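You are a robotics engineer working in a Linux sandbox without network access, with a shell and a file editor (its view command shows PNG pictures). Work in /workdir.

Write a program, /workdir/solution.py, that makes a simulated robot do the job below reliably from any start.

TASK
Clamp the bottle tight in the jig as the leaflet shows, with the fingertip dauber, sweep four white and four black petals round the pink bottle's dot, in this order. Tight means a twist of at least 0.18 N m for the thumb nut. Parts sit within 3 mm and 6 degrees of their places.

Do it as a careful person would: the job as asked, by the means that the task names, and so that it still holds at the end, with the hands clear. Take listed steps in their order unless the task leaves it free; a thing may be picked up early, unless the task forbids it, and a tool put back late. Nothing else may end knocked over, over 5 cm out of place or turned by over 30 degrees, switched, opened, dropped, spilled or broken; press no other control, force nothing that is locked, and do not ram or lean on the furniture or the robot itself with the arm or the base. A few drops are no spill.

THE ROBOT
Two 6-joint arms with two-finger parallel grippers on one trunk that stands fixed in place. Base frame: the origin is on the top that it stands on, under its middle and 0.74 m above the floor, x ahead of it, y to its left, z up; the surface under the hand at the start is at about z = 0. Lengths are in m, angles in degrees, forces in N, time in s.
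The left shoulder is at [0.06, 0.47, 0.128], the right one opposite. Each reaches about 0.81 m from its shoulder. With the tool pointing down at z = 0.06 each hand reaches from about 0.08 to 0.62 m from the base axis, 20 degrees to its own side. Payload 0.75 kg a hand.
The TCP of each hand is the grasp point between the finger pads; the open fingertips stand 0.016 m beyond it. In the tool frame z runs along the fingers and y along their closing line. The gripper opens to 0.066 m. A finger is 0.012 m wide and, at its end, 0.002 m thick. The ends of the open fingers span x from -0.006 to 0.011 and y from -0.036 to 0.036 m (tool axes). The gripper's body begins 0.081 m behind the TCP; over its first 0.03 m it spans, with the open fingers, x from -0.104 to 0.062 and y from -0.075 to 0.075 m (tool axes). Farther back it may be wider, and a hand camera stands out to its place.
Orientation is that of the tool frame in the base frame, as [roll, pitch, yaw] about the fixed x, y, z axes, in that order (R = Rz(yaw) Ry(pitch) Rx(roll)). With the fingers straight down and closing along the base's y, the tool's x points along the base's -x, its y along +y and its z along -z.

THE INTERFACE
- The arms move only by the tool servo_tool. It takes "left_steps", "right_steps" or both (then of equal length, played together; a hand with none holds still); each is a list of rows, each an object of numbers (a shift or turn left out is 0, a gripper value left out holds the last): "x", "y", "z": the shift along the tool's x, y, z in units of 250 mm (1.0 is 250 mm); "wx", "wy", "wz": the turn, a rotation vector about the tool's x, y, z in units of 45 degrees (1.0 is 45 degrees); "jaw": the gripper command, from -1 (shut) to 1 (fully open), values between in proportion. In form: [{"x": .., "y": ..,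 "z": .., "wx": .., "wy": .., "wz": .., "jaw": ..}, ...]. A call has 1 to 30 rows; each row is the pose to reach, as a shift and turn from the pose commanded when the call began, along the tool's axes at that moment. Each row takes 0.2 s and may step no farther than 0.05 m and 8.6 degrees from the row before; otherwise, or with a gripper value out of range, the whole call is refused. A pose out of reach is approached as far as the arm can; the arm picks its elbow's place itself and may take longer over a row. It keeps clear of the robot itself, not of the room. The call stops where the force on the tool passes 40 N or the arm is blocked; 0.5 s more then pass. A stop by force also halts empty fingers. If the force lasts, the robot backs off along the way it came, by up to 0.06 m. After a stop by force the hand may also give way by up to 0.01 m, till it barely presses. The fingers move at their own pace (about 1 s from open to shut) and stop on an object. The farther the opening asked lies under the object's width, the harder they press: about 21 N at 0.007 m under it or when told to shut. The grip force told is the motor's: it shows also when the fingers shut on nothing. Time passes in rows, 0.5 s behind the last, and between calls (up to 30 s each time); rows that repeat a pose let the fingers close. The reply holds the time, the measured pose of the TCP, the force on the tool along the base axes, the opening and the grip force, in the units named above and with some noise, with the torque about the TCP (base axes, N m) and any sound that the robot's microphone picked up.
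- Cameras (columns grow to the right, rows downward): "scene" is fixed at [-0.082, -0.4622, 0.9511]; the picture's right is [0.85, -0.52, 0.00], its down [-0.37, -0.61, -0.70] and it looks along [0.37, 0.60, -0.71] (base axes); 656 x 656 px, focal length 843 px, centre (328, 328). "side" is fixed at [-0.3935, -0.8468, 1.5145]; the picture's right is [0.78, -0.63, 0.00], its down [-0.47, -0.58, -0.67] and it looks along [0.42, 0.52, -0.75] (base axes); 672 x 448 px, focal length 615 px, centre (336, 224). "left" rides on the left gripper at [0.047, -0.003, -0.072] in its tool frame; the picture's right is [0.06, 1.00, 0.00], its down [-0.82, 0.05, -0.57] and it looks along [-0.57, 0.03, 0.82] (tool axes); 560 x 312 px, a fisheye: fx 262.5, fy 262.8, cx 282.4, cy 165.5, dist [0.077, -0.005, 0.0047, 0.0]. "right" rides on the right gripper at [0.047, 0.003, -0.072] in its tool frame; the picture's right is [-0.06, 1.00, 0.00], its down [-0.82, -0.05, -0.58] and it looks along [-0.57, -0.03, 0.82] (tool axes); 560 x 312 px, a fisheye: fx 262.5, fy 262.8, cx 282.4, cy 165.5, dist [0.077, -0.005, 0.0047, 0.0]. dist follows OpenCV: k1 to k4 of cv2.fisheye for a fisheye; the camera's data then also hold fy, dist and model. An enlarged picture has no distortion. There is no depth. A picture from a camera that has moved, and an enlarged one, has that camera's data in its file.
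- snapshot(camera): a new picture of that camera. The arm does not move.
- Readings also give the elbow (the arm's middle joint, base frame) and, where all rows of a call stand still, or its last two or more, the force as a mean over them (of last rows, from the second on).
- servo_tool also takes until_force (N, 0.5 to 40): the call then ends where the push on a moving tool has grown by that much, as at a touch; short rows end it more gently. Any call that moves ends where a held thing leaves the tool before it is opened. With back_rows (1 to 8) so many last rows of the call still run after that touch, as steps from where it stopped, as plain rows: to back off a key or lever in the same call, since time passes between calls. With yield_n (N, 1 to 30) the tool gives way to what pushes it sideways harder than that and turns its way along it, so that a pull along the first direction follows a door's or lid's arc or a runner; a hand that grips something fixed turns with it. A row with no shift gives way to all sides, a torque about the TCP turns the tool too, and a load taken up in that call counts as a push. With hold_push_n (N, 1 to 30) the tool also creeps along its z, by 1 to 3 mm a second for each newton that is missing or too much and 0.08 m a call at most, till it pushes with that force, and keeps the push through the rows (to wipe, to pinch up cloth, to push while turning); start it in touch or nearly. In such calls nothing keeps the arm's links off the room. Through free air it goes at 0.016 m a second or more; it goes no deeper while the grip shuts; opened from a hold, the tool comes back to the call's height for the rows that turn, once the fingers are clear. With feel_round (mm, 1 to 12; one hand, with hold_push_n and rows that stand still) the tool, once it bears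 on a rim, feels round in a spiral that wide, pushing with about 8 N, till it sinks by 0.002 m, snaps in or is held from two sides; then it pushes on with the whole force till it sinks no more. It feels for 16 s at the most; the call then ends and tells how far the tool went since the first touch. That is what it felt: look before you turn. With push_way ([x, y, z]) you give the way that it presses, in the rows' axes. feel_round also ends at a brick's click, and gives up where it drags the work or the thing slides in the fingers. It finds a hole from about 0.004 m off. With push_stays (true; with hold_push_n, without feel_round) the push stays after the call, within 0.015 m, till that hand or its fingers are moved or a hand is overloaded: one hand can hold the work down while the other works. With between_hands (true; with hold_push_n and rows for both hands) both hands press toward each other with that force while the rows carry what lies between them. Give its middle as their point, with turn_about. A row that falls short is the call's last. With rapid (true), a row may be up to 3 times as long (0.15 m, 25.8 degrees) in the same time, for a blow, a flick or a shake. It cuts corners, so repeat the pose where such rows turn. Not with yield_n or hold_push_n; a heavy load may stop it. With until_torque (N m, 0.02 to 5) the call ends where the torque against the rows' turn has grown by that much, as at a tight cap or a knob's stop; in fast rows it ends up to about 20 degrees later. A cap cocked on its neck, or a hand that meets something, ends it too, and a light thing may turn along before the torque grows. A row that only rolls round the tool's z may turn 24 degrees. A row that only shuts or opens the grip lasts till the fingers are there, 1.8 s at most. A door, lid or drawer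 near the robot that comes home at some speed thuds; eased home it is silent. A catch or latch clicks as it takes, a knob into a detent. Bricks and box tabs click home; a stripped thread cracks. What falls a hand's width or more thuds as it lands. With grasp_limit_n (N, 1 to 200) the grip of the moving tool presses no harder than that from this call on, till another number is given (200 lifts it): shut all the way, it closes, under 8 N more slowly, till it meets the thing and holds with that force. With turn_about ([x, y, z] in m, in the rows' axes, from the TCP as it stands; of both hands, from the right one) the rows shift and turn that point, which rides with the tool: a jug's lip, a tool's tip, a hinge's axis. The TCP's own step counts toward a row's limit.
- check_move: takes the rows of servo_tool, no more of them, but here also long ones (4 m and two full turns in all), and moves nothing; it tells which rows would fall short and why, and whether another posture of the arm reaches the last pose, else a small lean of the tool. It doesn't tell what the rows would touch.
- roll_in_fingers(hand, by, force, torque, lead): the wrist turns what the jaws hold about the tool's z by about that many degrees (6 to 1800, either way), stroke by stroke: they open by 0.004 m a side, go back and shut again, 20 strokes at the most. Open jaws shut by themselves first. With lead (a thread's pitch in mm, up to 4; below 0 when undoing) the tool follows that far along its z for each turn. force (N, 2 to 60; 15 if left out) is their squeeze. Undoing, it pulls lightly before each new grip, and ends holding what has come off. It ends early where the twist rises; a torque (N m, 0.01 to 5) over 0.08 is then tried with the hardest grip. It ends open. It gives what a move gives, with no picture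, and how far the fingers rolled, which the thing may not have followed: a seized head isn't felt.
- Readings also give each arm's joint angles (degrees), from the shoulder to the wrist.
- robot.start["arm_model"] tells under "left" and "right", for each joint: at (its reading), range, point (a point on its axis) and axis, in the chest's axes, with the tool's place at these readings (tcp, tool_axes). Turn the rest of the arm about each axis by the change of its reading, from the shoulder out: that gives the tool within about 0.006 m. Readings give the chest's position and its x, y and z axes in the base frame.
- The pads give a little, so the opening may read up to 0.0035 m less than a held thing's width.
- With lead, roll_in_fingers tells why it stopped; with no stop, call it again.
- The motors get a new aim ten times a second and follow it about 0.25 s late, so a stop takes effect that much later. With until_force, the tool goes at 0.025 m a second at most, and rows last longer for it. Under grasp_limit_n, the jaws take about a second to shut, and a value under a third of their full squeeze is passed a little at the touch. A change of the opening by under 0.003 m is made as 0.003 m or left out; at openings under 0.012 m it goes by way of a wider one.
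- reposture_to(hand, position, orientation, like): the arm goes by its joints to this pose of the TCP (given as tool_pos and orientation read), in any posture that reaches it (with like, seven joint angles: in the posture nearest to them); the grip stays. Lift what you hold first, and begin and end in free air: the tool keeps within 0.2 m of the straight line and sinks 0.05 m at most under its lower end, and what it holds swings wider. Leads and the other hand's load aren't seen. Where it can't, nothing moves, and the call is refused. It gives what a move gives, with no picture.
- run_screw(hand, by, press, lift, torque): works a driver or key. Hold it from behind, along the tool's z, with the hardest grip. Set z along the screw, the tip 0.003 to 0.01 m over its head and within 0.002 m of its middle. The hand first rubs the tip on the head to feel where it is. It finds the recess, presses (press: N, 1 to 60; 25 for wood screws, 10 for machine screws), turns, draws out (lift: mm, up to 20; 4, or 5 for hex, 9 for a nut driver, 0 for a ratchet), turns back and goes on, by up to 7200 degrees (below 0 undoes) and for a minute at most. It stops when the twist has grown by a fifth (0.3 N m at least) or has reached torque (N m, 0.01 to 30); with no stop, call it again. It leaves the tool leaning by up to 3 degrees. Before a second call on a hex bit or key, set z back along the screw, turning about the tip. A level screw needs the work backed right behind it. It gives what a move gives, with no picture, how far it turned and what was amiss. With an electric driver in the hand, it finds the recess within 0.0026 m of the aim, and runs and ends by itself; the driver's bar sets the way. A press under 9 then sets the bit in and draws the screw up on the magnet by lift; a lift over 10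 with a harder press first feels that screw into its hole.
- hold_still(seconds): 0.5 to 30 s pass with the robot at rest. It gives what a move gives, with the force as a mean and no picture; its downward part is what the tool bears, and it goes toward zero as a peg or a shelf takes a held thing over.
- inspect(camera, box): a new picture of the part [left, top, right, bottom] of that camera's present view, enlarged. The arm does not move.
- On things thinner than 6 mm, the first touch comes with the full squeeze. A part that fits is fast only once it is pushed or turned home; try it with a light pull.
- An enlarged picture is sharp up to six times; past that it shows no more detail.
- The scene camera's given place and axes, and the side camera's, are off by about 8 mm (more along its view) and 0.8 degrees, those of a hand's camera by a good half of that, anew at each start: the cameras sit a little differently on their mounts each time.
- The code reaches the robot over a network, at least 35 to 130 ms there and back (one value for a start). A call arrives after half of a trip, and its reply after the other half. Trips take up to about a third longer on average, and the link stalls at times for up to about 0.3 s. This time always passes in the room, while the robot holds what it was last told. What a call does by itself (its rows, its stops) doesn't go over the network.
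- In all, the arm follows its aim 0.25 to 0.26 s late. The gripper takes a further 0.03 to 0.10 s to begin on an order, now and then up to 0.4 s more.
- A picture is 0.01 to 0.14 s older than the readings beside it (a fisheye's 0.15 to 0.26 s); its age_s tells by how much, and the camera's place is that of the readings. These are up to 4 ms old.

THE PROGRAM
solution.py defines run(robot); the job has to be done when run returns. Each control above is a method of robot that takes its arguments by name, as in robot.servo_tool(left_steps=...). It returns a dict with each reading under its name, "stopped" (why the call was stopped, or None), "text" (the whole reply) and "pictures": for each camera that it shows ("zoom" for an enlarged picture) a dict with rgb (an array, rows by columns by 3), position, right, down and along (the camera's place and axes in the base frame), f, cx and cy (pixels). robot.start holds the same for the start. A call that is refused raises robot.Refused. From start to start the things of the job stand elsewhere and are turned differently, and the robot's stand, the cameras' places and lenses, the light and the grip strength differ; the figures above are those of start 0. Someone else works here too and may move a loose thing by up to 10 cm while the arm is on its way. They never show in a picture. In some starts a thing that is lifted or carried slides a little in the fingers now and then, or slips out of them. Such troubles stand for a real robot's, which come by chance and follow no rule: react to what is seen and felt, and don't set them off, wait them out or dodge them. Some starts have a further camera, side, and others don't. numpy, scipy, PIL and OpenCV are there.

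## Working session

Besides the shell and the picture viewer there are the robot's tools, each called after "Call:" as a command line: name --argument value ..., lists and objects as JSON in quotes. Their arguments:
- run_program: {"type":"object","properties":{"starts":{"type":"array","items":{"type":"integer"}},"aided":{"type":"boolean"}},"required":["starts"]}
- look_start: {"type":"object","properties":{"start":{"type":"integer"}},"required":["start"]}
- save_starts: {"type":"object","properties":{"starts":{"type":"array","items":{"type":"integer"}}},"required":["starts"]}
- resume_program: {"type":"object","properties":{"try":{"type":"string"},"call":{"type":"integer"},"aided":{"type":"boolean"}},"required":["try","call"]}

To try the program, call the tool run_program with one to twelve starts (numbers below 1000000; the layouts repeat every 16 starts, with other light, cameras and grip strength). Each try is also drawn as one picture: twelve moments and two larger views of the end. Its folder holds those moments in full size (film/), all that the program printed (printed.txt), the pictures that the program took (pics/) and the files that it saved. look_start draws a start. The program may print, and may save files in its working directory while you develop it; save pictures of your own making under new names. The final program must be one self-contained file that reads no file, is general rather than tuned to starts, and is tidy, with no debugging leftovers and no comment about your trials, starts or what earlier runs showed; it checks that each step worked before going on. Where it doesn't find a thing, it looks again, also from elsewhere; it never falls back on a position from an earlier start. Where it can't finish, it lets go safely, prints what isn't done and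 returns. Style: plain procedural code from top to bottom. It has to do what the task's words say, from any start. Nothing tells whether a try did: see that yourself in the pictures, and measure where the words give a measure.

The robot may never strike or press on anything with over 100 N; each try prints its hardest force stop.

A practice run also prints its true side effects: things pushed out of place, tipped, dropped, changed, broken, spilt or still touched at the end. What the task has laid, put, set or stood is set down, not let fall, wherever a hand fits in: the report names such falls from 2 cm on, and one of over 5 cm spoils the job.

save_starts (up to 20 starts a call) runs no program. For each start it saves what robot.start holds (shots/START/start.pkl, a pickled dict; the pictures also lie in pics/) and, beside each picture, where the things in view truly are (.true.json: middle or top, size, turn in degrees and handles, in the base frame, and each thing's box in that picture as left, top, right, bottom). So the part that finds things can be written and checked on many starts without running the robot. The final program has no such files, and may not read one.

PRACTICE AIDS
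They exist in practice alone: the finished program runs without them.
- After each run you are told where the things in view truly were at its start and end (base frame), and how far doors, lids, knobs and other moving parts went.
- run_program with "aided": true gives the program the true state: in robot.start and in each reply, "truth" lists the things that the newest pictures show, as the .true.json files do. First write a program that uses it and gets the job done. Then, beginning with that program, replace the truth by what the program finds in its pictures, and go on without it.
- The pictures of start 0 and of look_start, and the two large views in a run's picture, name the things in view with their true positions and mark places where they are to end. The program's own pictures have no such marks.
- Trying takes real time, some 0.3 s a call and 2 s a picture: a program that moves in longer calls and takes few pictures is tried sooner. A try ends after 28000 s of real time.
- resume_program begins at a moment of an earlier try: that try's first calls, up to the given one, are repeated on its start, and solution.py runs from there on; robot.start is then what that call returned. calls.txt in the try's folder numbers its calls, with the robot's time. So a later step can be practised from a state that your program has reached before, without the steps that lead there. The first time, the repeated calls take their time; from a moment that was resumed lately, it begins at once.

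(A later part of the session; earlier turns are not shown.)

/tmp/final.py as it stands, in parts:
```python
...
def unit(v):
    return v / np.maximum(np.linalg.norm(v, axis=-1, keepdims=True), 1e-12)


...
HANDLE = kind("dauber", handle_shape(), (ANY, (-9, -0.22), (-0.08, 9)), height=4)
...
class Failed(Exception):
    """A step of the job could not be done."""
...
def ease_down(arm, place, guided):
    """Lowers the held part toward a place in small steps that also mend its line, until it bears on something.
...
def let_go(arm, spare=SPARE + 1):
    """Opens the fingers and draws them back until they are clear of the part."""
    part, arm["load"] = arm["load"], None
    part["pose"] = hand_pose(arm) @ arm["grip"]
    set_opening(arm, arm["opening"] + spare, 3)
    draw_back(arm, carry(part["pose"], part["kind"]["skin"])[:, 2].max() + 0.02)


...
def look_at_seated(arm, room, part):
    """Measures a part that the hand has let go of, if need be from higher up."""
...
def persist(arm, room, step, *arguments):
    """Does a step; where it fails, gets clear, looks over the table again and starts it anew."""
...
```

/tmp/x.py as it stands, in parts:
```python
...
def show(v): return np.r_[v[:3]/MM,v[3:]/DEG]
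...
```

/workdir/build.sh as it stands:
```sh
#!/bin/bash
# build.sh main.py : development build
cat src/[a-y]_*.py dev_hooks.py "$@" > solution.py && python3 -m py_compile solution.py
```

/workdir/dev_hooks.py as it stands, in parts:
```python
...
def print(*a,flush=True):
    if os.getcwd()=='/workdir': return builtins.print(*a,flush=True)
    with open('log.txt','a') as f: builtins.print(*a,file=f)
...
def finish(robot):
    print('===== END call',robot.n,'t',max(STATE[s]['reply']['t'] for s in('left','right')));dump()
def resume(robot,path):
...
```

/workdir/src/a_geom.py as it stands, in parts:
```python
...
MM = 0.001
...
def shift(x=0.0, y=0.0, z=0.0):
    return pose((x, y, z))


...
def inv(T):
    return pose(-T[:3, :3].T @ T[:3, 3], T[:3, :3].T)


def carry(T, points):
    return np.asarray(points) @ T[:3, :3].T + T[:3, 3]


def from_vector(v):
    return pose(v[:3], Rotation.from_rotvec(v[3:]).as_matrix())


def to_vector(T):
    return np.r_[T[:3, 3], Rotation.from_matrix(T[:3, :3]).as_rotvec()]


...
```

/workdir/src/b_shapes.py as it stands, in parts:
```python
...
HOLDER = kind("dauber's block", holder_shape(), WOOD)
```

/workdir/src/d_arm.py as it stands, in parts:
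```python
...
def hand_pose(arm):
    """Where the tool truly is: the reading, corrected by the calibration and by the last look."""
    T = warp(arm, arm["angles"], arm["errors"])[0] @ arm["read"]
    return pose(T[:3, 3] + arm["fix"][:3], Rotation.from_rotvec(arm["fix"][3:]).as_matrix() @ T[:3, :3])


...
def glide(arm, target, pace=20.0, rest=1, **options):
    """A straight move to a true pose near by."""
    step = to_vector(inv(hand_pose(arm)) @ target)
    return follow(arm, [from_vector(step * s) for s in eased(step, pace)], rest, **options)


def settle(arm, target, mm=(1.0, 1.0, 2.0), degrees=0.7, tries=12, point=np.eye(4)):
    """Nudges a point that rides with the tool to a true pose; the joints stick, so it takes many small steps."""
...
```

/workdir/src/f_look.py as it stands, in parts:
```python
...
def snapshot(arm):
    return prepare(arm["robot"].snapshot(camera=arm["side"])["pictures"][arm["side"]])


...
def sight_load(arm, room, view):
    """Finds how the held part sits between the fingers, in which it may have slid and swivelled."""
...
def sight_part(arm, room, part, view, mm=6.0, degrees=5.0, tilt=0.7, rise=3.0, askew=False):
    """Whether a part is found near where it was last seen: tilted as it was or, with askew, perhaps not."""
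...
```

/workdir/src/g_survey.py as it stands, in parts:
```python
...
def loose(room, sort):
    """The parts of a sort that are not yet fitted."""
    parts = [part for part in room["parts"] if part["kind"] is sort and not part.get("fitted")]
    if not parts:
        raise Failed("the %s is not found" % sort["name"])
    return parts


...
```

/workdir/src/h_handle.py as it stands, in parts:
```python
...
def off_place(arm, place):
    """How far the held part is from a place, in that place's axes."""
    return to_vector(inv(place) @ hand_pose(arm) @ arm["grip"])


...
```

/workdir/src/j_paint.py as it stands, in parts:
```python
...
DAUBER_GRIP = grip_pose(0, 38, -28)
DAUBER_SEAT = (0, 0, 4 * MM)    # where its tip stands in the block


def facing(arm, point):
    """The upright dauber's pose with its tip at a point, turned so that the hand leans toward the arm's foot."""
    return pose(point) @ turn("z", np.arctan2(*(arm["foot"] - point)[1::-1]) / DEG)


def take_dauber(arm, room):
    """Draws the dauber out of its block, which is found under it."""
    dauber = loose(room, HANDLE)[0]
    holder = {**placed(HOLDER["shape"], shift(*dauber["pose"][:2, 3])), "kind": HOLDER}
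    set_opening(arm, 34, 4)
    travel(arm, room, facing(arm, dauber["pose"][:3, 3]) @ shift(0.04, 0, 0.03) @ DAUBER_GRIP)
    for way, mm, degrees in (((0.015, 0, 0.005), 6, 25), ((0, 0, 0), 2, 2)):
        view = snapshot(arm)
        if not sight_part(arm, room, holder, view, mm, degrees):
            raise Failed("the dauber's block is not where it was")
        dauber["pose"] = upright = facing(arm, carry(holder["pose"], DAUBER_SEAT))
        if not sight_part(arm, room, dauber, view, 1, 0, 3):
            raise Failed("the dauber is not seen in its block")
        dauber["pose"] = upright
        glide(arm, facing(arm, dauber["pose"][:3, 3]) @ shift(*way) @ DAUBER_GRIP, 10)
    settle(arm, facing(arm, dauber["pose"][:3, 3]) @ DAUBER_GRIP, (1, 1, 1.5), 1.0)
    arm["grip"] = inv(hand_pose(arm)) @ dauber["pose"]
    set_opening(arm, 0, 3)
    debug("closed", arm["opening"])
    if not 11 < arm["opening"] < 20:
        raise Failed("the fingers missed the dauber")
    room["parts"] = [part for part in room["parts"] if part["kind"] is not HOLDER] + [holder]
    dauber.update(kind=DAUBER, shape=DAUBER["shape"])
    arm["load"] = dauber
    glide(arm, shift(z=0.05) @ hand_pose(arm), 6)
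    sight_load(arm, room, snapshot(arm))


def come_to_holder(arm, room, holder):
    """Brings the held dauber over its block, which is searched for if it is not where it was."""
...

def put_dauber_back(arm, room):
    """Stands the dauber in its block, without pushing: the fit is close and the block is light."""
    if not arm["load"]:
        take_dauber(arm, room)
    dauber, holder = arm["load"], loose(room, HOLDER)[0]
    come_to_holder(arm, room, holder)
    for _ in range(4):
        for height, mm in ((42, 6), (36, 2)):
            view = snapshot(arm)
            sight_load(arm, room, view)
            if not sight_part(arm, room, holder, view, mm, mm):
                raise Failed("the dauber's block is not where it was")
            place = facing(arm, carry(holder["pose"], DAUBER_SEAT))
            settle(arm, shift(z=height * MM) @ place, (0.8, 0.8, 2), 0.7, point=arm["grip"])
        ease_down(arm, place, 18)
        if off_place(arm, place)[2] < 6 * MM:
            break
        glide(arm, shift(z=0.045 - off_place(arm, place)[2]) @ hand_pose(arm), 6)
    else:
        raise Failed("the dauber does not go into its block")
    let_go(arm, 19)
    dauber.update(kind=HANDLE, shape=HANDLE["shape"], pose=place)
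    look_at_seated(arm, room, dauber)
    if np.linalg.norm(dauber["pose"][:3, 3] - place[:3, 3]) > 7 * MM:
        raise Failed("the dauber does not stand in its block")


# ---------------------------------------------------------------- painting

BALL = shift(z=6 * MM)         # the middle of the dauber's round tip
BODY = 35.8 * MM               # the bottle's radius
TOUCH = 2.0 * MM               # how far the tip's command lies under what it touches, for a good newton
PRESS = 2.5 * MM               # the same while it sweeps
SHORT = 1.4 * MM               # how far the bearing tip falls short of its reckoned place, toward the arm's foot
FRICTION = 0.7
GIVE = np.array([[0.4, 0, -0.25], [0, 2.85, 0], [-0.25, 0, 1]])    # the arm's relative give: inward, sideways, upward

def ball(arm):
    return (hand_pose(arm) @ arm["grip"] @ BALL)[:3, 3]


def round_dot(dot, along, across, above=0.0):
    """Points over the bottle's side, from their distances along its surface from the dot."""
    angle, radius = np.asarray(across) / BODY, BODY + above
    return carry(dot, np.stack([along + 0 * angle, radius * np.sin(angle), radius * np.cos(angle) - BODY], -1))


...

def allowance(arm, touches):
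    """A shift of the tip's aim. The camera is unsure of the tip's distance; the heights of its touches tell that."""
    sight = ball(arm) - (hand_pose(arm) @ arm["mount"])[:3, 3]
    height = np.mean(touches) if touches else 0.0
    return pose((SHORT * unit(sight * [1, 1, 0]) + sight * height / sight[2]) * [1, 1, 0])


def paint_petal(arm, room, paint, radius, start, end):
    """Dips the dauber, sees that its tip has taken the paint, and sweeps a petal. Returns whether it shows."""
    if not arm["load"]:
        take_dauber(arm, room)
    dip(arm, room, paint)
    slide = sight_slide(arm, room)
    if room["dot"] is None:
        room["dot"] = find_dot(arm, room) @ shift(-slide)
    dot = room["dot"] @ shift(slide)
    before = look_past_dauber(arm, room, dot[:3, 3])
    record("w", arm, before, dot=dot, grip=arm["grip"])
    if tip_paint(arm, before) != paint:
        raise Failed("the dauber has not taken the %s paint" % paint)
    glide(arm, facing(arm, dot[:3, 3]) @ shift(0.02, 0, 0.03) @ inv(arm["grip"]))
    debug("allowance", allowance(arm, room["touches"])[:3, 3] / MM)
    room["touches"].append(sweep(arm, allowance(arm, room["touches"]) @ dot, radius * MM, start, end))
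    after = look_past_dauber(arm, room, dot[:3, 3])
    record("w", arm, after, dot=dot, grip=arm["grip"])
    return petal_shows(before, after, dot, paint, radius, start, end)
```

View /tmp/m.png

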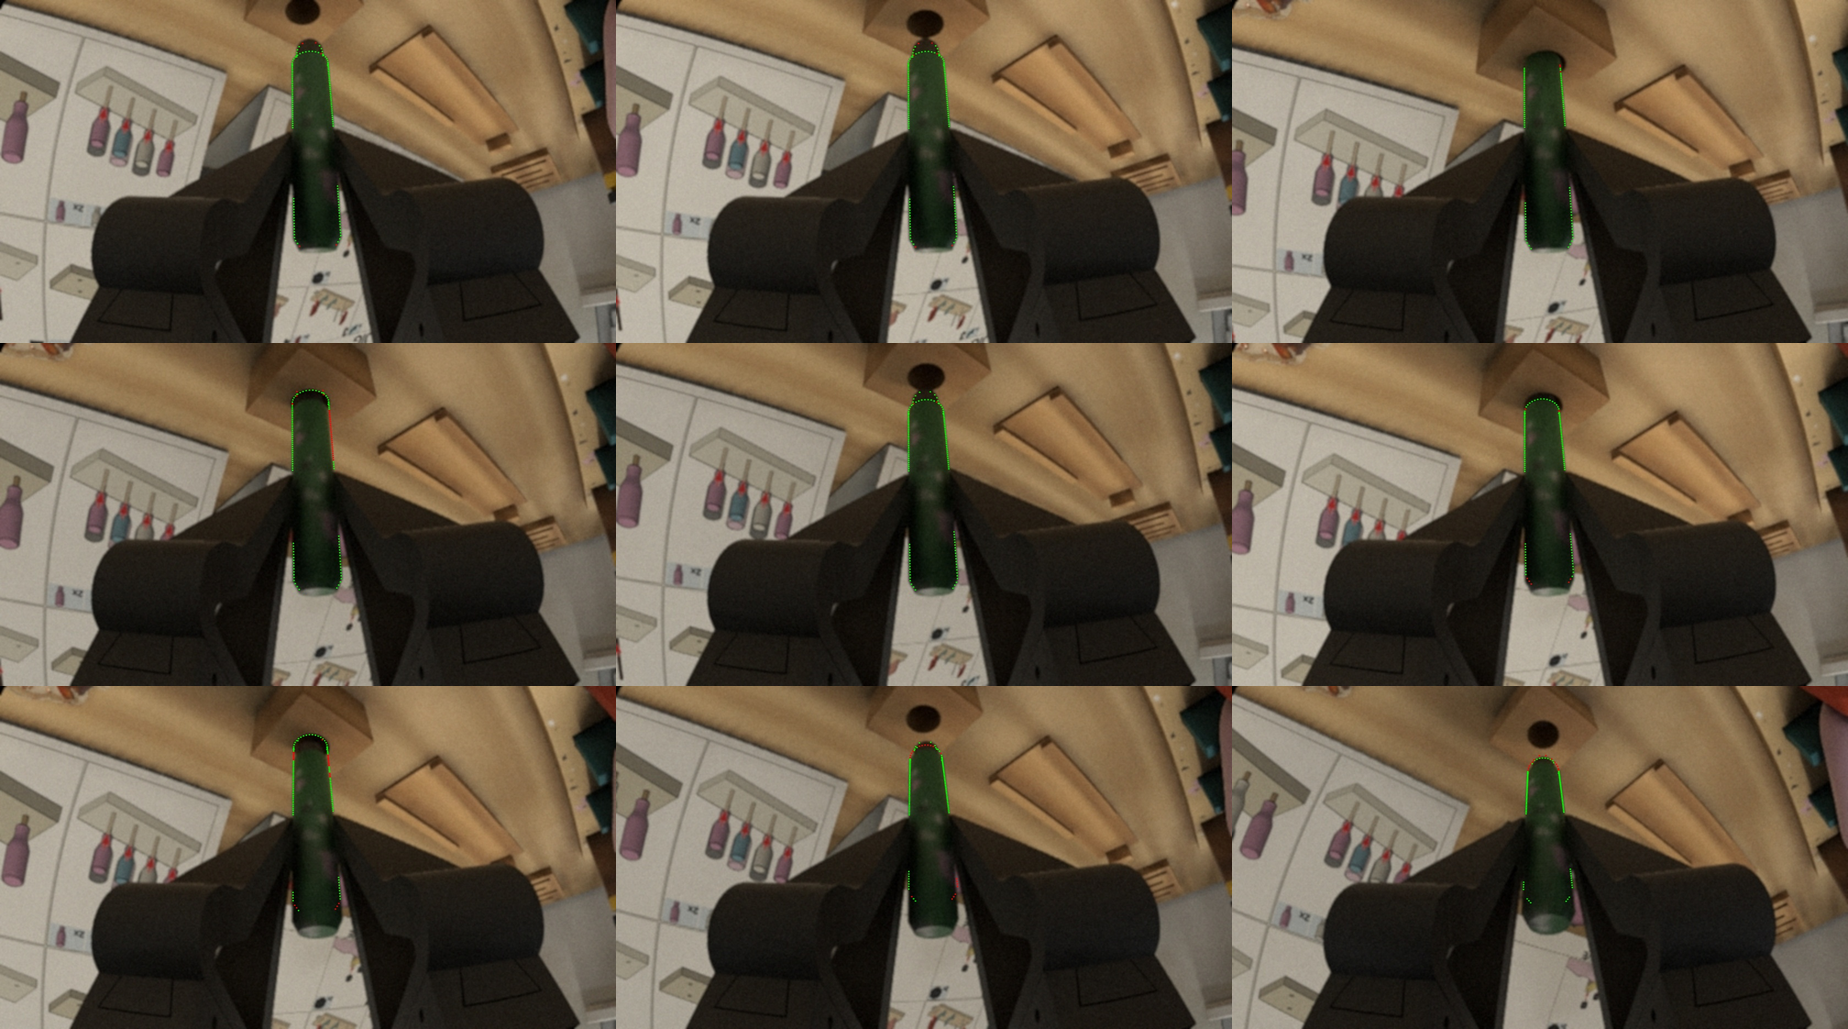

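```bash
cd /workdir && cat > /tmp/x11.py <<'EOF'
def run(robot):
    import glob
    t=robot.start['t']
    best=min(((abs(float(l.split()[-1])-t),d,l.split()[1]) for d in glob.glob('/workdir/runs/074_start*') for l in open(d+'/log.txt') if l.startswith('=====') and 'put_dauber_back attempt 0' in l))
    print(best)
    robot,left,right,room=resume(robot,'%s/state_%02d.pkl'%(best[1],int(best[2])))
    arm=right
    def tr():
        p=robot.snapshot(camera='scene');print('   TRUTH',[(t['name'],t['centre'],t['yaw'],t['tilt'],t.get('foot_top_z')) for t in p['truth'] if 'dauber' in t['name']])
    try:
        dauber, holder = arm["load"], loose(room, HOLDER)[0]
        come_to_holder(arm, room, holder)
        print('touches',np.array(room['touches'])/MM,'allow',allowance(arm,room['touches'])[:3,3]/MM)
        place = facing(arm, carry(holder["pose"], DAUBER_SEAT))
        for dx in (-1.2,-2.4,0,1.2,-1.2,-2.4,0,1.2):
            print('--- dx',dx)
            for height, mm in ((50, 6), (43, 2)):
                settle(arm, shift(z=height * MM) @ place, (1.5, 1.5, 2), 1.0, point=arm["grip"])
                view = snapshot(arm)
                sight_load(arm, room, view);sight_load(arm, room, view)
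                sight_part(arm, room, holder, view, mm, mm, rise=1)
                place = facing(arm, carry(holder["pose"], DAUBER_SEAT))@shift(dx*MM)
            print('holder',holder['pose'][:3,3]/MM,'grip',show(to_vector(inv(arm['grip']@DAUBER_GRIP))),'z',off_place(arm,place)[2]/MM);tr()
            settle(arm, shift(z=24 * MM) @ place, (0.8, 0.8, 2), 0.7, point=arm["grip"])
            for _ in range(60):
                off=off_place(arm,place)
                if off[2]<19*MM: print('     ',show(off),arm['force'])
                if off[2]<12*MM or (arm['force'][2]>7): break
                aim=off-off*[0.5,0.5,0,0.6,0.6,0.6]-[0,0,1.5*MM if np.abs(off[:2]).max()<0.5*MM else 0.4*MM,0,0,0]
                glide(arm, place @ from_vector(aim) @ inv(arm["grip"]), rest=0)
            print('RESULT',dx,'in' if off[2]<13*MM else 'RIM',show(off));tr()
            glide(arm, shift(z=0.045) @ hand_pose(arm), 6)
    except Failed as f: print('Stopped',f)
    finally: finish(robot)
EOF
./build.sh tools/common.py /tmp/x11.py
```

```text
(no output)
```

Call:
resume_program --try "074_start203" --call 1291 --aided true

```text
start 203: the program ran to its end; ended at 1853 s after 308 calls; force stops 0; side effects: none; picture: runs/076_start203/film.png
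truly, at the start (base frame, m): bottle saddle middle [0.509, 0.554, 0.023], turned -126.0 degrees; end stop middle [0.43, 0.485, 0.043], turned -90.0 degrees; bottle saddle middle [0.276, 0.453, 0.023], turned 148.0 degrees; end stop middle [0.43, 0.385, 0.043], turned -90.0 degrees; neck rest middle [0.33, 0.314, 0.037], turned 25.0 degrees; clamp bar middle [0.08, 0.225, 0.007], turned -15.0 degrees; pink bottle middle [0.43, 0.1, 0.04], turned 0.0 degrees; thumb nut middle [0.418, 0.275, 0.009], turned 76.0 degrees; thumb nut middle [0.212, 0.525, 0.009], turned 169.0 degrees; fingertip dauber middle [0.432, -0.125, 0.05], turned -90.0 degrees; drying rack middle [0.28, -0.285, 0.014], turned -90.0 degrees; resin palette middle [0.447, -0.266, 0.008], turned 112.0 degrees; drying rack leaflet middle [0.624, -0.335, 0.133], turned -90.0 degrees
truly, at the end (base frame, m): bottle saddle middle [0.275, 0.095, 0.029], turned 90.0 degrees; end stop middle [0.275, -0.046, 0.045], turned -90.0 degrees; bottle saddle middle [0.275, 0.005, 0.029], turned 90.0 degrees; end stop middle [0.275, 0.265, 0.045], turned -90.0 degrees; neck rest middle [0.275, 0.2, 0.055], turned 89.0 degrees; clamp bar middle [0.274, 0.2, 0.099], turned 90.0 degrees; pink bottle middle [0.275, 0.11, 0.073], turned 0.0 degrees; thumb nut middle [0.311, 0.2, 0.115], turned 124.0 degrees; thumb nut middle [0.239, 0.2, 0.115], turned 108.0 degrees; fingertip dauber middle [0.421, -0.134, 0.079], turned -92.0 degrees; resin palette middle [0.451, -0.263, 0.008], turned 112.0 degrees; drying rack middle [0.28, -0.285, 0.014], turned -90.0 degrees; drying rack leaflet middle [0.624, -0.335, 0.133], turned -90.0 degrees; jig leaflet middle [0.625, 0.119, 0.133], turned -92.0 degrees
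```

Call:
resume_program --try "074_start106" --call 1317 --aided true

```text
start 106: the program ran to its end; ended at 1901 s after 253 calls; force stops 0; side effects: none; picture: runs/077_start106/film.png
truly, at the start (base frame, m): bottle saddle middle [0.312, 0.414, 0.023], turned 21.0 degrees; end stop middle [0.43, 0.485, 0.043], turned -90.0 degrees; bottle saddle middle [0.146, 0.332, 0.023], turned -2.0 degrees; end stop middle [0.43, 0.385, 0.043], turned -90.0 degrees; neck rest middle [0.37, 0.556, 0.037], turned -18.0 degrees; clamp bar middle [0.455, 0.57, 0.007], turned -131.0 degrees; pink bottle middle [0.43, 0.1, 0.04], turned 0.0 degrees; thumb nut middle [0.243, 0.563, 0.009], turned 66.0 degrees; thumb nut middle [0.3, 0.337, 0.009], turned 48.0 degrees; fingertip dauber middle [0.432, -0.125, 0.05], turned -90.0 degrees; drying rack middle [0.28, -0.285, 0.014], turned -90.0 degrees; resin palette middle [0.433, -0.262, 0.008], turned 104.0 degrees; drying rack leaflet middle [0.624, -0.335, 0.133], turned -90.0 degrees
truly, at the end (base frame, m): bottle saddle middle [0.275, 0.005, 0.029], turned 90.0 degrees; end stop middle [0.275, -0.044, 0.045], turned -90.0 degrees; bottle saddle middle [0.275, 0.095, 0.029], turned 90.0 degrees; end stop middle [0.275, 0.264, 0.045], turned -90.0 degrees; neck rest middle [0.275, 0.199, 0.055], turned -90.0 degrees; clamp bar middle [0.276, 0.2, 0.099], turned 90.0 degrees; pink bottle middle [0.275, 0.11, 0.073], turned 0.0 degrees; thumb nut middle [0.311, 0.2, 0.115], turned 115.0 degrees; thumb nut middle [0.239, 0.2, 0.115], turned -3.0 degrees; fingertip dauber middle [0.432, -0.126, 0.083], turned -93.0 degrees; resin palette middle [0.436, -0.258, 0.008], turned 104.0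 degrees; drying rack middle [0.28, -0.285, 0.014], turned -90.0 degrees; drying rack leaflet middle [0.624, -0.335, 0.133], turned -90.0 degrees; jig leaflet middle [0.61, 0.108, 0.133], turned -93.0 degrees
```

Call:
resume_program --try "074_start200" --call 1355 --aided true

```text
start 200: the program ran to its end; ended at 1989 s after 348 calls; force stops 0; side effects: none; picture: runs/078_start200/film.png
truly, at the start (base frame, m): bottle saddle middle [0.156, 0.187, 0.023], turned -94.0 degrees; end stop middle [0.43, 0.485, 0.043], turned -90.0 degrees; bottle saddle middle [0.477, 0.555, 0.023], turned -106.0 degrees; end stop middle [0.43, 0.385, 0.043], turned -90.0 degrees; neck rest middle [0.292, 0.385, 0.037], turned -86.0 degrees; clamp bar middle [0.29, 0.554, 0.007], turned -53.0 degrees; pink bottle middle [0.43, 0.1, 0.04], turned 0.0 degrees; thumb nut middle [0.078, 0.33, 0.009], turned -169.0 degrees; thumb nut middle [0.351, 0.058, 0.009], turned -117.0 degrees; fingertip dauber middle [0.432, -0.125, 0.05], turned -90.0 degrees; drying rack middle [0.28, -0.285, 0.014], turned -90.0 degrees; resin palette middle [0.429, -0.293, 0.008], turned 75.0 degrees; drying rack leaflet middle [0.624, -0.335, 0.133], turned -90.0 degrees
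truly, at the end (base frame, m): bottle saddle middle [0.275, 0.005, 0.029], turned -90.0 degrees; end stop middle [0.275, -0.044, 0.045], turned -90.0 degrees; bottle saddle middle [0.275, 0.095, 0.029], turned 90.0 degrees; end stop middle [0.275, 0.264, 0.045], turned -90.0 degrees; neck rest middle [0.275, 0.2, 0.055], turned -90.0 degrees; clamp bar middle [0.276, 0.199, 0.099], turned -90.0 degrees; pink bottle middle [0.275, 0.111, 0.073], turned 0.0 degrees; thumb nut middle [0.311, 0.2, 0.115], turned -120.0 degrees; thumb nut middle [0.239, 0.2, 0.115], turned 19.0 degrees; fingertip dauber middle [0.431, -0.125, 0.093], turned -92.0 degrees; resin palette middle [0.433, -0.291, 0.008], turned 75.0 degrees; drying rack middle [0.28, -0.285, 0.014], turned -90.0 degrees; drying rack leaflet middle [0.624, -0.335, 0.133], turned -90.0 degrees; jig leaflet middle [0.609, 0.132, 0.133], turned -89.0 degrees
```

```bash
cd /workdir; for d in 076_start203 077_start106 078_start200; do echo "#### $d"; grep -E "^touches|^holder|RESULT|TRUTH|Stopped" runs/$d/log.txt | cut -c1-170; done
```

```text
#### 076_start203
touches [ 0.89 -1.55 -1.57 -0.9  -1.09 -1.28 -1.76 -2.25] allow [ 1.96  1.67 -0.  ]
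holder [ 435.79 -142.56   -2.53] grip [ -2.18   0.3  -16.36   0.27  -8.33   0.01] z 42.55865634134946
   TRUTH [('fingertip dauber', [0.427, -0.128, 0.092], -94.0, 2, [0.046, 0.138])]
RESULT -1.2 RIM [-0.57  0.31 16.45  0.13  0.13 -0.03]
   TRUTH [('fingertip dauber', [0.428, -0.127, 0.066], -94.0, 2, [0.02, 0.113])]
holder [ 436.47 -142.37   -2.35] grip [ -3.66   0.3  -16.16   0.17  -2.93   0.07] z 43.423076709708695
   TRUTH [('fingertip dauber', [0.432, -0.124, 0.093], -93.0, 2, [0.047, 0.14])]
RESULT -2.4 in [-0.83 -0.05 11.49 -0.1   0.14 -0.44]
   TRUTH [('fingertip dauber', [0.43, -0.125, 0.061], -94.0, 2, [0.015, 0.108])]
holder [ 435.16 -143.01   -2.4 ] grip [ -4.54   0.29 -16.31   0.13   0.94   0.1 ] z 43.256871423067516
   TRUTH [('fingertip dauber', [0.428, -0.128, 0.092], -92.0, 2, [0.045, 0.138])]
RESULT 0 RIM [-0.54  0.24 16.08 -0.03  0.12  0.16]
   TRUTH [('fingertip dauber', [0.427, -0.128, 0.066], -93.0, 2, [0.02, 0.113])]
holder [ 435.85 -142.63   -2.02] grip [ -7.02   0.29 -15.5   -0.05  11.76   0.16] z 44.05767683524926
   TRUTH [('fingertip dauber', [0.428, -0.127, 0.095], -93.0, 2, [0.048, 0.141])]
RESULT 1.2 RIM [-1.69 -0.19 15.76 -0.1   0.39 -0.32]
   TRUTH [('fingertip dauber', [0.428, -0.127, 0.066], -93.0, 1, [0.02, 0.112])]
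holder [ 436.06 -142.75   -2.37] grip [ -8.16   0.27 -15.28  -0.12  18.21   0.19] z 43.279696041603835
   TRUTH [('fingertip dauber', [0.429, -0.126, 0.094], -93.0, 2, [0.047, 0.14])]
RESULT -1.2 in [-0.46 -0.11 11.37 -0.15  0.06  0.  ]
   TRUTH [('fingertip dauber', [0.43, -0.126, 0.061], -93.0, 0, [0.015, 0.108])]
holder [ 435.97 -143.34   -1.93] grip [ -8.98   0.18 -17.56  -0.32  22.52   0.26] z 41.67832622650719
   TRUTH [('fingertip dauber', [0.43, -0.124, 0.094], -93.0, 3, [0.048, 0.141])]
RESULT -2.4 in [ 0.31  0.47 10.73  0.11 -0.12  0.05]
   TRUTH [('fingertip dauber', [0.43, -0.127, 0.064], -93.0, 2, [0.018, 0.11])]
holder [ 435.81 -142.99   -1.75] grip [-14.27  -1.67 -20.73  -1.56  54.01   3.34] z 45.16991577951468
   TRUTH [('fingertip dauber', [0.422, -0.133, 0.105], -94.0, 20, [0.058, 0.152])]
RESULT 0 in [ 2.67 -0.06 11.   -0.03  0.49 -0.05]
   TRUTH [('fingertip dauber', [0.419, -0.136, 0.071], -93.0, 31, [0.026, 0.116])]
holder [ 435.81 -142.99   -1.75] grip [-19.14  -1.55 -18.91  -0.7   52.68   3.13] z 38.32595940540588
   TRUTH [('fingertip dauber', [0.411, -0.144, 0.1], -94.0, 31, [0.055, 0.145])]
RESULT 1.2 in [ 5.15 -0.16  9.91  0.08 -0.01 -0.09]
   TRUTH [('fingertip dauber', [0.42, -0.135, 0.072], -92.0, 34, [0.027, 0.117])]
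#### 077_start106
touches [-2.16 -3.12 -3.49 -1.74 -2.74 -3.49 -3.45 -1.21] allow [ 2.88  2.77 -0.  ]
holder [ 423.85 -137.66   -0.72] grip [ 0.38  0.18 -9.6   0.23 -5.58 -0.29] z 42.867785005306914
   TRUTH [('fingertip dauber', [0.428, -0.126, 0.093], -92.0, 0, [0.047, 0.139])]
RESULT -1.2 RIM [-1.15  0.26 15.26 -0.08  0.25 -0.19]
   TRUTH [('fingertip dauber', [0.429, -0.126, 0.066], -93.0, 0, [0.02, 0.112])]
holder [ 423.73 -138.33   -0.84] grip [-0.64  0.12 -8.21 -0.16 -0.06 -0.06] z 42.716978780897726
   TRUTH [('fingertip dauber', [0.431, -0.127, 0.092], -92.0, 2, [0.046, 0.139])]
RESULT -2.4 in [ 0.92 -0.04 11.28 -0.01 -0.31 -0.25]
   TRUTH [('fingertip dauber', [0.43, -0.126, 0.061], -92.0, 1, [0.015, 0.107])]
holder [ 423.9  -137.72   -0.51] grip [-1.51  0.12 -8.33 -0.1   3.7  -0.09] z 44.24781736619846
   TRUTH [('fingertip dauber', [0.431, -0.126, 0.094], -92.0, 2, [0.048, 0.141])]
RESULT 0 RIM [-0.83 -0.21 15.96 -0.12  0.27 -0.16]
   TRUTH [('fingertip dauber', [0.429, -0.127, 0.066], -92.0, 0, [0.02, 0.112])]
holder [ 423.51 -137.68   -0.07] grip [-2.83  0.15 -7.82 -0.25  8.82 -0.05] z 42.10358821705876
   TRUTH [('fingertip dauber', [0.427, -0.127, 0.092], -92.0, 1, [0.046, 0.138])]
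RESULT 1.2 RIM [ 0.49 -0.86 15.67  0.12 -0.11 -0.17]
   TRUTH [('fingertip dauber', [0.427, -0.127, 0.066], -92.0, 1, [0.02, 0.112])]
holder [ 423.18 -136.88   -0.51] grip [-4.34  0.14 -7.53 -0.26 17.14 -0.06] z 43.80093744571791
   TRUTH [('fingertip dauber', [0.431, -0.126, 0.093], -93.0, 1, [0.047, 0.14])]
RESULT -1.2 RIM [-1.05  0.98 15.63 -0.08  0.25 -0.  ]
   TRUTH [('fingertip dauber', [0.43, -0.125, 0.066], -92.0, 2, [0.019, 0.112])]
holder [ 423.27 -137.16   -1.47] grip [-5.08  0.12 -7.13 -0.43 20.96 -0.01] z 43.54774312754951
   TRUTH [('fingertip dauber', [0.431, -0.126, 0.093], -93.0, 1, [0.046, 0.139])]
RESULT -2.4 in [-0.48  0.16 10.1  -0.05  0.17 -0.02]
   TRUTH [('fingertip dauber', [0.431, -0.124, 0.059], -93.0, 0, [0.013, 0.105])]
holder [ 423.01 -137.4    -1.57] grip [-6.75 -0.05 -6.47 -0.7  24.28  0.09] z 44.09221041619456
   TRUTH [('fingertip dauber', [0.43, -0.125, 0.093], -93.0, 1, [0.046, 0.139])]
RESULT 0 in [-1.43  0.83 10.78 -0.1   0.32  0.06]
   TRUTH [('fingertip dauber', [0.431, -0.125, 0.06], -93.0, 3, [0.013, 0.106])]
holder [ 422.76 -137.78   -1.27] grip [-16.65  -1.3   -3.92   1.08  48.71   1.62] z 40.92380911314277
   TRUTH [('fingertip dauber', [0.432, -0.124, 0.093], -92.0, 4, [0.046, 0.139])]
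RESULT 1.2 RIM [-0.31 -0.31 24.54 -0.15  0.05  0.05]
   TRUTH [('fingertip dauber', [0.433, -0.124, 0.078], -93.0, 20, [0.031, 0.125])]
#### 078_start200
touches [ 1.97 -0.64 -0.39  0.03  0.07 -0.21 -0.61 -0.34] allow [ 1.07  0.93 -0.  ]
holder [ 438.3  -115.75   -1.11] grip [-1.12  0.39 -9.14  0.48 -3.88 -0.23] z 44.534678080937034
   TRUTH [('fingertip dauber', [0.429, -0.126, 0.094], -91.0, 1, [0.048, 0.14])]
RESULT -1.2 in [ 0.72 -0.03 10.92 -0.01 -0.35 -0.03]
   TRUTH [('fingertip dauber', [0.429, -0.126, 0.061], -90.0, 0, [0.015, 0.107])]
holder [ 438.46 -115.59   -1.12] grip [-2.47  0.38 -9.5   0.36  3.42 -0.13] z 43.055530374096065
   TRUTH [('fingertip dauber', [0.43, -0.123, 0.092], -91.0, 1, [0.046, 0.138])]
RESULT -2.4 in [-0.12  0.02 11.88  0.15 -0.13 -0.04]
   TRUTH [('fingertip dauber', [0.431, -0.124, 0.062], -91.0, 1, [0.016, 0.108])]
holder [ 438.27 -115.67   -1.27] grip [-3.38  0.39 -9.53  0.33  8.34 -0.11] z 43.29519924351827
   TRUTH [('fingertip dauber', [0.43, -0.126, 0.093], -91.0, 0, [0.047, 0.139])]
RESULT 0 in [-0.33 -0.28 10.54  0.06  0.   -0.01]
   TRUTH [('fingertip dauber', [0.429, -0.126, 0.06], -91.0, 0, [0.014, 0.106])]
holder [ 438.01 -115.83   -1.67] grip [-4.91  0.39 -9.24  0.34 17.16 -0.09] z 44.16650867037479
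   TRUTH [('fingertip dauber', [0.429, -0.127, 0.093], -91.0, 1, [0.047, 0.14])]
RESULT 1.2 RIM [-0.65 -0.21 16.53  0.21  0.14  0.  ]
   TRUTH [('fingertip dauber', [0.428, -0.126, 0.066], -91.0, 1, [0.02, 0.112])]
holder [ 438.03 -116.13   -1.98] grip [-6.25  0.44 -7.75  0.27 24.23 -0.08] z 43.49004012743307
   TRUTH [('fingertip dauber', [0.431, -0.125, 0.092], -91.0, 0, [0.046, 0.138])]
RESULT -1.2 in [ 0.3  -0.46 11.95 -0.09  0.03  0.05]
   TRUTH [('fingertip dauber', [0.43, -0.125, 0.06], -91.0, 1, [0.014, 0.106])]
holder [ 437.93 -116.13   -1.89] grip [-7.04  0.34 -7.68 -0.13 27.19  0.03] z 42.54166325877358
   TRUTH [('fingertip dauber', [0.43, -0.124, 0.091], -91.0, 0, [0.045, 0.137])]
RESULT -2.4 RIM [-0.05 -0.77 17.28 -0.09 -0.01  0.08]
   TRUTH [('fingertip dauber', [0.431, -0.123, 0.066], -91.0, 1, [0.02, 0.112])]
holder [ 438.12 -116.24   -1.64] grip [-6.8   0.34 -7.61 -0.26 27.43  0.05] z 42.381399223373165
   TRUTH [('fingertip dauber', [0.43, -0.126, 0.091], -91.0, 1, [0.045, 0.137])]
RESULT 0 in [-0.85 -0.17 11.79 -0.15  0.13 -0.05]
   TRUTH [('fingertip dauber', [0.43, -0.125, 0.06], -91.0, 1, [0.014, 0.107])]
holder [ 438.37 -115.71   -1.46] grip [-8.71 -0.03 -6.81  0.78 27.56  0.06] z 41.8681665196194
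   TRUTH [('fingertip dauber', [0.429, -0.126, 0.091], -92.0, 0, [0.045, 0.137])]
RESULT 1.2 RIM [-1.   -0.11 17.    0.05  0.14 -0.08]
   TRUTH [('fingertip dauber', [0.432, -0.124, 0.066], -92.0, 1, [0.02, 0.112])]
```

```bash
cd /workdir && cp -r src /tmp/src_079 && python3 - <<'EOF'
import sys
sys.path.insert(0,'tools'); from ed import Ed
e=Ed('j_paint.py')
allow=e.s[e.s.index('def allowance('):e.s.index('def paint_petal(')]
ballf=e.s[e.s.index('def ball('):e.s.index('def round_dot(')]
e.sub(allow,''); e.sub(ballf,'')
e.sub('''BALL = shift(z=6 * MM)         # the middle of the dauber's round tip
''','')
e.sub('''SHORT = 1.4 * MM               # how far the bearing tip falls short of its reckoned place, toward the arm's foot
''','')
e.sub('''DAUBER_SEAT = (0, 0, 4 * MM)    # where its tip stands in the block
''','''DAUBER_SEAT = (0, 0, 4 * MM)    # where its tip stands in the block
BALL = shift(z=6 * MM)          # the middle of its round tip
SHORT = 1.4 * MM                # how far that tip falls short of its reckoned place, toward the arm's foot
''')
e.sub('def take_dauber(',ballf+allow+'def take_dauber(')
e.rep('def put_dauber_back(','# ---------------------------------------------------------------- painting','''def put_dauber_back(arm, room):
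    """Stands the dauber in its block, without pushing: the fit is close and the block is light.

    Where it bears on the rim, it is lifted until its tip shows beside the dark hole, and is aimed a little otherwise.
    """
    if not arm["load"]:
        take_dauber(arm, room)
    dauber, holder = arm["load"], loose(room, HOLDER)[0]
    come_to_holder(arm, room, holder)
    for nudge in (0, 0.8, -0.8):
        for height, mm in ((43, 6), (36, 2)):
            view = snapshot(arm)
            sight_load(arm, room, view)
            if not sight_part(arm, room, holder, view, mm, mm, rise=1):
                raise Failed("the dauber's block is not where it was")
            seat = facing(arm, carry(holder["pose"], DAUBER_SEAT))
            place = allowance(arm, room["touches"]) @ seat @ shift(nudge * MM)
            settle(arm, shift(z=height * MM) @ place, (0.8, 0.8, 2), 0.7, point=arm["grip"])
        ease_down(arm, place, 17)
        if off_place(arm, place)[2] < 6 * MM:
            break
        for height in (22, 28, 36, 52):
            settle(arm, shift(z=height * MM) @ place, (1.5, 1.5, 3), 1.0, point=arm["grip"])
    else:
        raise Failed("the dauber does not go into its block")
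    let_go(arm, 19)
    dauber.update(kind=HANDLE, shape=HANDLE["shape"], pose=seat)
    look_at_seated(arm, room, dauber)
    if np.linalg.norm(dauber["pose"][:3, 3] - seat[:3, 3]) > 9 * MM:
        raise Failed("the dauber does not stand in its block")


''')
EOF
cat > /tmp/x12.py <<'EOF'
def run(robot):
    import glob
    t=robot.start['t']
    best=min(((abs(float(l.split()[-1])-t),d,l.split()[1]) for d in glob.glob('/workdir/runs/074_start*') for l in open(d+'/log.txt') if l.startswith('=====') and 'put_dauber_back attempt 0' in l))
    print(best)
    robot,left,right,room=resume(robot,'%s/state_%02d.pkl'%(best[1],int(best[2])))
    try:
        persist(right,room,put_dauber_back); persist(right,room,go_home)
    except Failed as f: print('Stopped',f)
    finally: finish(robot)
EOF
python3 tools/strip.py /tmp/final.py | grep -v shadows; sed -n 1,30p src/j_paint.py; ./build.sh tools/common.py /tmp/x12.py
```

```text
2362 lines; longest 120 over 130: 0

# ---------------------------------------------------------------- the dauber

DAUBER_GRIP = grip_pose(0, 38, -28)
DAUBER_SEAT = (0, 0, 4 * MM)    # where its tip stands in the block
BALL = shift(z=6 * MM)          # the middle of its round tip
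SHORT = 1.4 * MM                # how far that tip falls short of its reckoned place, toward the arm's foot


def facing(arm, point):
    """The upright dauber's pose with its tip at a point, turned so that the hand leans toward the arm's foot."""
    return pose(point) @ turn("z", np.arctan2(*(arm["foot"] - point)[1::-1]) / DEG)


def ball(arm):
    return (hand_pose(arm) @ arm["grip"] @ BALL)[:3, 3]


def allowance(arm, touches):
    """A shift of the tip's aim. The camera is unsure of the tip's distance; the heights of its touches tell that."""
    sight = ball(arm) - (hand_pose(arm) @ arm["mount"])[:3, 3]
    height = np.mean(touches) if touches else 0.0
    return pose((SHORT * unit(sight * [1, 1, 0]) + sight * height / sight[2]) * [1, 1, 0])


def take_dauber(arm, room):
    """Draws the dauber out of its block, which is found under it."""
    dauber = loose(room, HANDLE)[0]
    holder = {**placed(HOLDER["shape"], shift(*dauber["pose"][:2, 3])), "kind": HOLDER}
    set_opening(arm, 34, 4)
```

Call:
resume_program --try "074_start203" --call 1291

```text
start 203: the program ran to its end; ended at 1735 s after 162 calls; force stops 0; side effects: none; picture: runs/079_start203/film.png
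truly, at the start (base frame, m): bottle saddle middle [0.509, 0.554, 0.023], turned -126.0 degrees; end stop middle [0.43, 0.485, 0.043], turned -90.0 degrees; bottle saddle middle [0.276, 0.453, 0.023], turned 148.0 degrees; end stop middle [0.43, 0.385, 0.043], turned -90.0 degrees; neck rest middle [0.33, 0.314, 0.037], turned 25.0 degrees; clamp bar middle [0.08, 0.225, 0.007], turned -15.0 degrees; pink bottle middle [0.43, 0.1, 0.04], turned 0.0 degrees; thumb nut middle [0.418, 0.275, 0.009], turned 76.0 degrees; thumb nut middle [0.212, 0.525, 0.009], turned 169.0 degrees; fingertip dauber middle [0.432, -0.125, 0.05], turned -90.0 degrees; drying rack middle [0.28, -0.285, 0.014], turned -90.0 degrees; resin palette middle [0.447, -0.266, 0.008], turned 112.0 degrees; drying rack leaflet middle [0.624, -0.335, 0.133], turned -90.0 degrees
truly, at the end (base frame, m): bottle saddle middle [0.275, 0.095, 0.029], turned 90.0 degrees; end stop middle [0.275, -0.046, 0.045], turned -90.0 degrees; bottle saddle middle [0.275, 0.005, 0.029], turned 90.0 degrees; end stop middle [0.275, 0.265, 0.045], turned -90.0 degrees; neck rest middle [0.275, 0.2, 0.055], turned 89.0 degrees; clamp bar middle [0.274, 0.2, 0.099], turned 90.0 degrees; pink bottle middle [0.275, 0.11, 0.073], turned 0.0 degrees; thumb nut middle [0.311, 0.2, 0.115], turned 124.0 degrees; thumb nut middle [0.239, 0.2, 0.115], turned 108.0 degrees; fingertip dauber middle [0.428, -0.127, 0.05], turned -93.0 degrees; drying rack middle [0.28, -0.285, 0.014], turned -90.0 degrees; resin palette middle [0.451, -0.263, 0.008], turned 112.0 degrees; drying rack leaflet middle [0.624, -0.335, 0.133], turned -90.0 degrees
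```

Call:
resume_program --try "074_start106" --call 1317

```text
start 106: the program ran to its end; ended at 1735 s after 61 calls; force stops 0; side effects: none; picture: runs/080_start106/film.png
truly, at the start (base frame, m): bottle saddle middle [0.312, 0.414, 0.023], turned 21.0 degrees; end stop middle [0.43, 0.485, 0.043], turned -90.0 degrees; bottle saddle middle [0.146, 0.332, 0.023], turned -2.0 degrees; end stop middle [0.43, 0.385, 0.043], turned -90.0 degrees; neck rest middle [0.37, 0.556, 0.037], turned -18.0 degrees; clamp bar middle [0.455, 0.57, 0.007], turned -131.0 degrees; pink bottle middle [0.43, 0.1, 0.04], turned 0.0 degrees; thumb nut middle [0.243, 0.563, 0.009], turned 66.0 degrees; thumb nut middle [0.3, 0.337, 0.009], turned 48.0 degrees; fingertip dauber middle [0.432, -0.125, 0.05], turned -90.0 degrees; drying rack middle [0.28, -0.285, 0.014], turned -90.0 degrees; resin palette middle [0.433, -0.262, 0.008], turned 104.0 degrees; drying rack leaflet middle [0.624, -0.335, 0.133], turned -90.0 degrees
truly, at the end (base frame, m): bottle saddle middle [0.275, 0.005, 0.029], turned 90.0 degrees; end stop middle [0.275, -0.044, 0.045], turned -90.0 degrees; bottle saddle middle [0.275, 0.095, 0.029], turned 90.0 degrees; end stop middle [0.275, 0.264, 0.045], turned -90.0 degrees; neck rest middle [0.275, 0.199, 0.055], turned -90.0 degrees; clamp bar middle [0.276, 0.2, 0.099], turned 90.0 degrees; pink bottle middle [0.275, 0.11, 0.073], turned 0.0 degrees; thumb nut middle [0.311, 0.2, 0.115], turned 115.0 degrees; thumb nut middle [0.239, 0.2, 0.115], turned -3.0 degrees; fingertip dauber middle [0.431, -0.124, 0.05], turned -92.0 degrees; drying rack middle [0.28, -0.285, 0.014], turned -90.0 degrees; resin palette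 middle [0.436, -0.258, 0.008], turned 104.0 degrees; drying rack leaflet middle [0.624, -0.335, 0.133], turned -90.0 degrees
```

```bash
cd /workdir; for d in 079_start203 080_start106; do echo "#### $d"; grep -v "\[k0\|located" runs/$d/log.txt | cut -c1-150; done; grep -n "room\b.*def allowance\|^def allowance" src/*.py
```

```text
#### 079_start203
(0.10000000000013642, '/workdir/runs/074_start203', '29')
===== 1 put_dauber_back attempt 0 call 1292 t 1603.0
dauber's block match 0.93 of 68 [-1.6  -1.79 -0.12 -0.08 -0.08  0.05] dauber's block tinge 1.00
load match 0.98 of 140 [-0.62  0.05  0.14 -0.03  0.93  0.  ] dauber tinge 1.00
dauber's block match 0.93 of 69 [ 0.37 -0.16 -0.11 -0.02 -0.07  0.33] dauber's block tinge 1.00
load match 0.99 of 140 [ 0.05  0.   -0.09 -0.02  0.2   0.02] dauber tinge 1.00
dauber's block match 0.97 of 97 [ 1.21  1.33  0.29 -0.07  0.04 -0.4 ] dauber's block tinge 1.00
eased [-0.9  -0.07 14.98 -0.19  0.17 -0.19] [-1.6 -0.7  8.6]
load match 0.97 of 139 [-0.18 -0.04 -0.23  0.2  -0.75 -0.13] dauber tinge 1.00
dauber's block match 0.92 of 66 [-0.95 -0.95 -0.04  0.   -0.07  0.29] dauber's block tinge 1.00
load match 0.97 of 139 [-0.04 -0.   -0.02  0.05 -0.04 -0.03] dauber tinge 1.00
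dauber's block match 0.96 of 96 [-0.11 -0.07 -0.5  -0.2   0.03 -0.41] dauber's block tinge 1.00
eased [-1.88 -0.61 -0.16 -0.15  0.67 -0.02] [-1.4 -1.   9.6]
jig match 0.98 of 125 [-0.77  0.36  0.66  0.08 -0.1   0.08]
dauber match 0.98 of 82 [-0.05 -0.06 -3.51 -0.16  0.18  0.  ] dauber tinge 1.00
===== 2 go_home attempt 0 call 1452 t 1729.5
===== END call 1453 t 1734.5
#### 080_start106
(0.09999999999990905, '/workdir/runs/074_start106', '29')
===== 1 put_dauber_back attempt 0 call 1318 t 1677.7
dauber's block match 0.96 of 74 [-0.79 -0.43  0.01  0.04 -0.06  0.65] dauber's block tinge 1.00
load match 0.92 of 137 [-0.2   0.03  0.38 -0.06  0.36  0.03] dauber tinge 1.00
dauber's block match 0.96 of 75 [ 0.32  0.38 -0.03 -0.02 -0.04 -0.12] dauber's block tinge 1.00
load match 0.92 of 138 [-0.16 -0.01 -0.14 -0.02  0.38  0.01] dauber tinge 1.00
dauber's block match 0.95 of 92 [ 0.08 -0.04 -0.03 -0.07 -0.02 -0.12] dauber's block tinge 1.00
eased [-0.77  0.36 -1.28  0.04  0.36  0.05] [-4.5 -4.1 11. ]
jig match 0.96 of 128 [ 0.63  0.42  0.61  0.08  0.06 -0.08]
dauber match 0.94 of 80 [-6.75 -0.09 -5.15  0.01 -1.98  0.11] dauber tinge 1.00
===== 2 go_home attempt 0 call 1377 t 1729.7
===== END call 1378 t 1735.4
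src/j_paint.py:19:def allowance(arm, touches):
```

```bash
cd /workdir && python3 - <<'EOF'
import sys
sys.path.insert(0,'tools'); from ed import Ed
e=Ed('j_paint.py')
e.sub('''    if np.linalg.norm(dauber["pose"][:3, 3] - seat[:3, 3]) > 9 * MM:
''','''    sight = unit((seat - hand_pose(arm) @ arm["mount"])[:3, 3])
    if np.linalg.norm(np.cross((dauber["pose"] - seat)[:3, 3], sight)) > 6 * MM:
''')
EOF
python3 tools/strip.py /tmp/final.py | grep -v shadows; cp /tmp/final.py solution.py; python3 -m py_compile solution.py; cp -r src /tmp/src_081; cp solution.py /tmp/solution_081.py; grep -n "debug\|truth\|open(\|pickle\|imwrite\|start [0-9]\|run [0-9]" solution.py; grep -n "#" solution.py | grep -v "# ------" ; md5sum solution.py
```

```text
2363 lines; longest 120 over 130: 0
150:PLATE, SLOT_FLOOR = 18.0, 6.0        # heights in the jig, whose y runs toward the bottle's neck
151:SHANK_TOP, STUD_TOP = 102.0, 123.0   # a stud's shank fits the parts' holes closely, its threaded end loosely
152:RACK_FLOOR = 4.0                     # the height at which parts stand in their rack
153:# A tint is a set of weights for the logarithms of red, green and blue, and the least sum that counts.
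563:JOINTS = [0, 1, 3, 4, 5, 6]            # the third of the seven readings belongs to no joint
565:FULL_OPENING, EMPTY = 66.0, 6.0        # millimetres; fingers that shut further than EMPTY hold nothing
566:WRIST_REACH = 0.597                    # from the shoulder, with the elbow still a little bent
567:TIPS = shift(3.9 * MM, 0, 15.5 * MM)   # the point between the fingertips, in the tool's frame
568:# What is unknown about an arm: six joint offsets (degrees), the sag of shoulder, elbow and
569:# wrist (degrees per N m), and the place of its foot beside the jig (mm).
760:ROOMY = 0.02      # the distance from everything that long moves keep
1112:# Places to look from: degrees inward from straight ahead of an arm's foot, distance from it, and the hand's lean.
1359:RESTAGING = 15      # what it costs, in a grasp's plan, to set a part down once more
1360:HOPELESS = 90       # the cost from which on a grasp is not tried
1361:SPARE = 12          # how much wider than a part the fingers open, in millimetres
1539:BEARING = 8.0      # the upward force that shows a part to bear on something; the joints' friction reads as half of it
1719:        part["pose"] = place      # should it leave the fingers near by, it is first looked for there
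1730:CORNER = shift(8.5 * MM, 0, 15 * MM)   # the fingertips' corner, about which the pinched bottle swivels
1732:AXIS = 72.5                            # the height of the bottle's axis in the jig
1733:SETTLES_BACK = 0.7                     # how far the bottle goes toward its base as its neck comes down into the rest
1777:    bottle["pose"] = laid(jig, 0)      # should it leave the fingers, it is first looked for there
1847:WRIST_END = 160.0      # degrees either way; the last joint's angle falls as the tool turns clockwise
1849:TIGHT, FIRM = 0.25, 0.32      # twists as read, in N m: the wrist's own friction adds about 0.05 to the nut's
1937:DAUBER_SEAT = (0, 0, 4 * MM)    # where its tip stands in the block
1938:BALL = shift(z=6 * MM)          # the middle of its round tip
1939:SHORT = 1.4 * MM                # how far that tip falls short of its reckoned place, toward the arm's foot
2034:BODY = 35.8 * MM               # the bottle's radius
2035:TOUCH = 2.0 * MM               # how far the tip's command lies under what it touches, for a good newton
2036:PRESS = 2.5 * MM               # the same while it sweeps
2038:GIVE = np.array([[0.4, 0, -0.25], [0, 2.85, 0], [-0.25, 0, 1]])    # the arm's relative give: inward, sideways, upward
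2238:# For each arm: where it looks from, and what it looks for.
2241:# Petals: the paint, the distance from the dot in mm, and the angles at which the arc starts and ends.
1805914b29bef91b5b5e04ed85eb215c  solution.py
```

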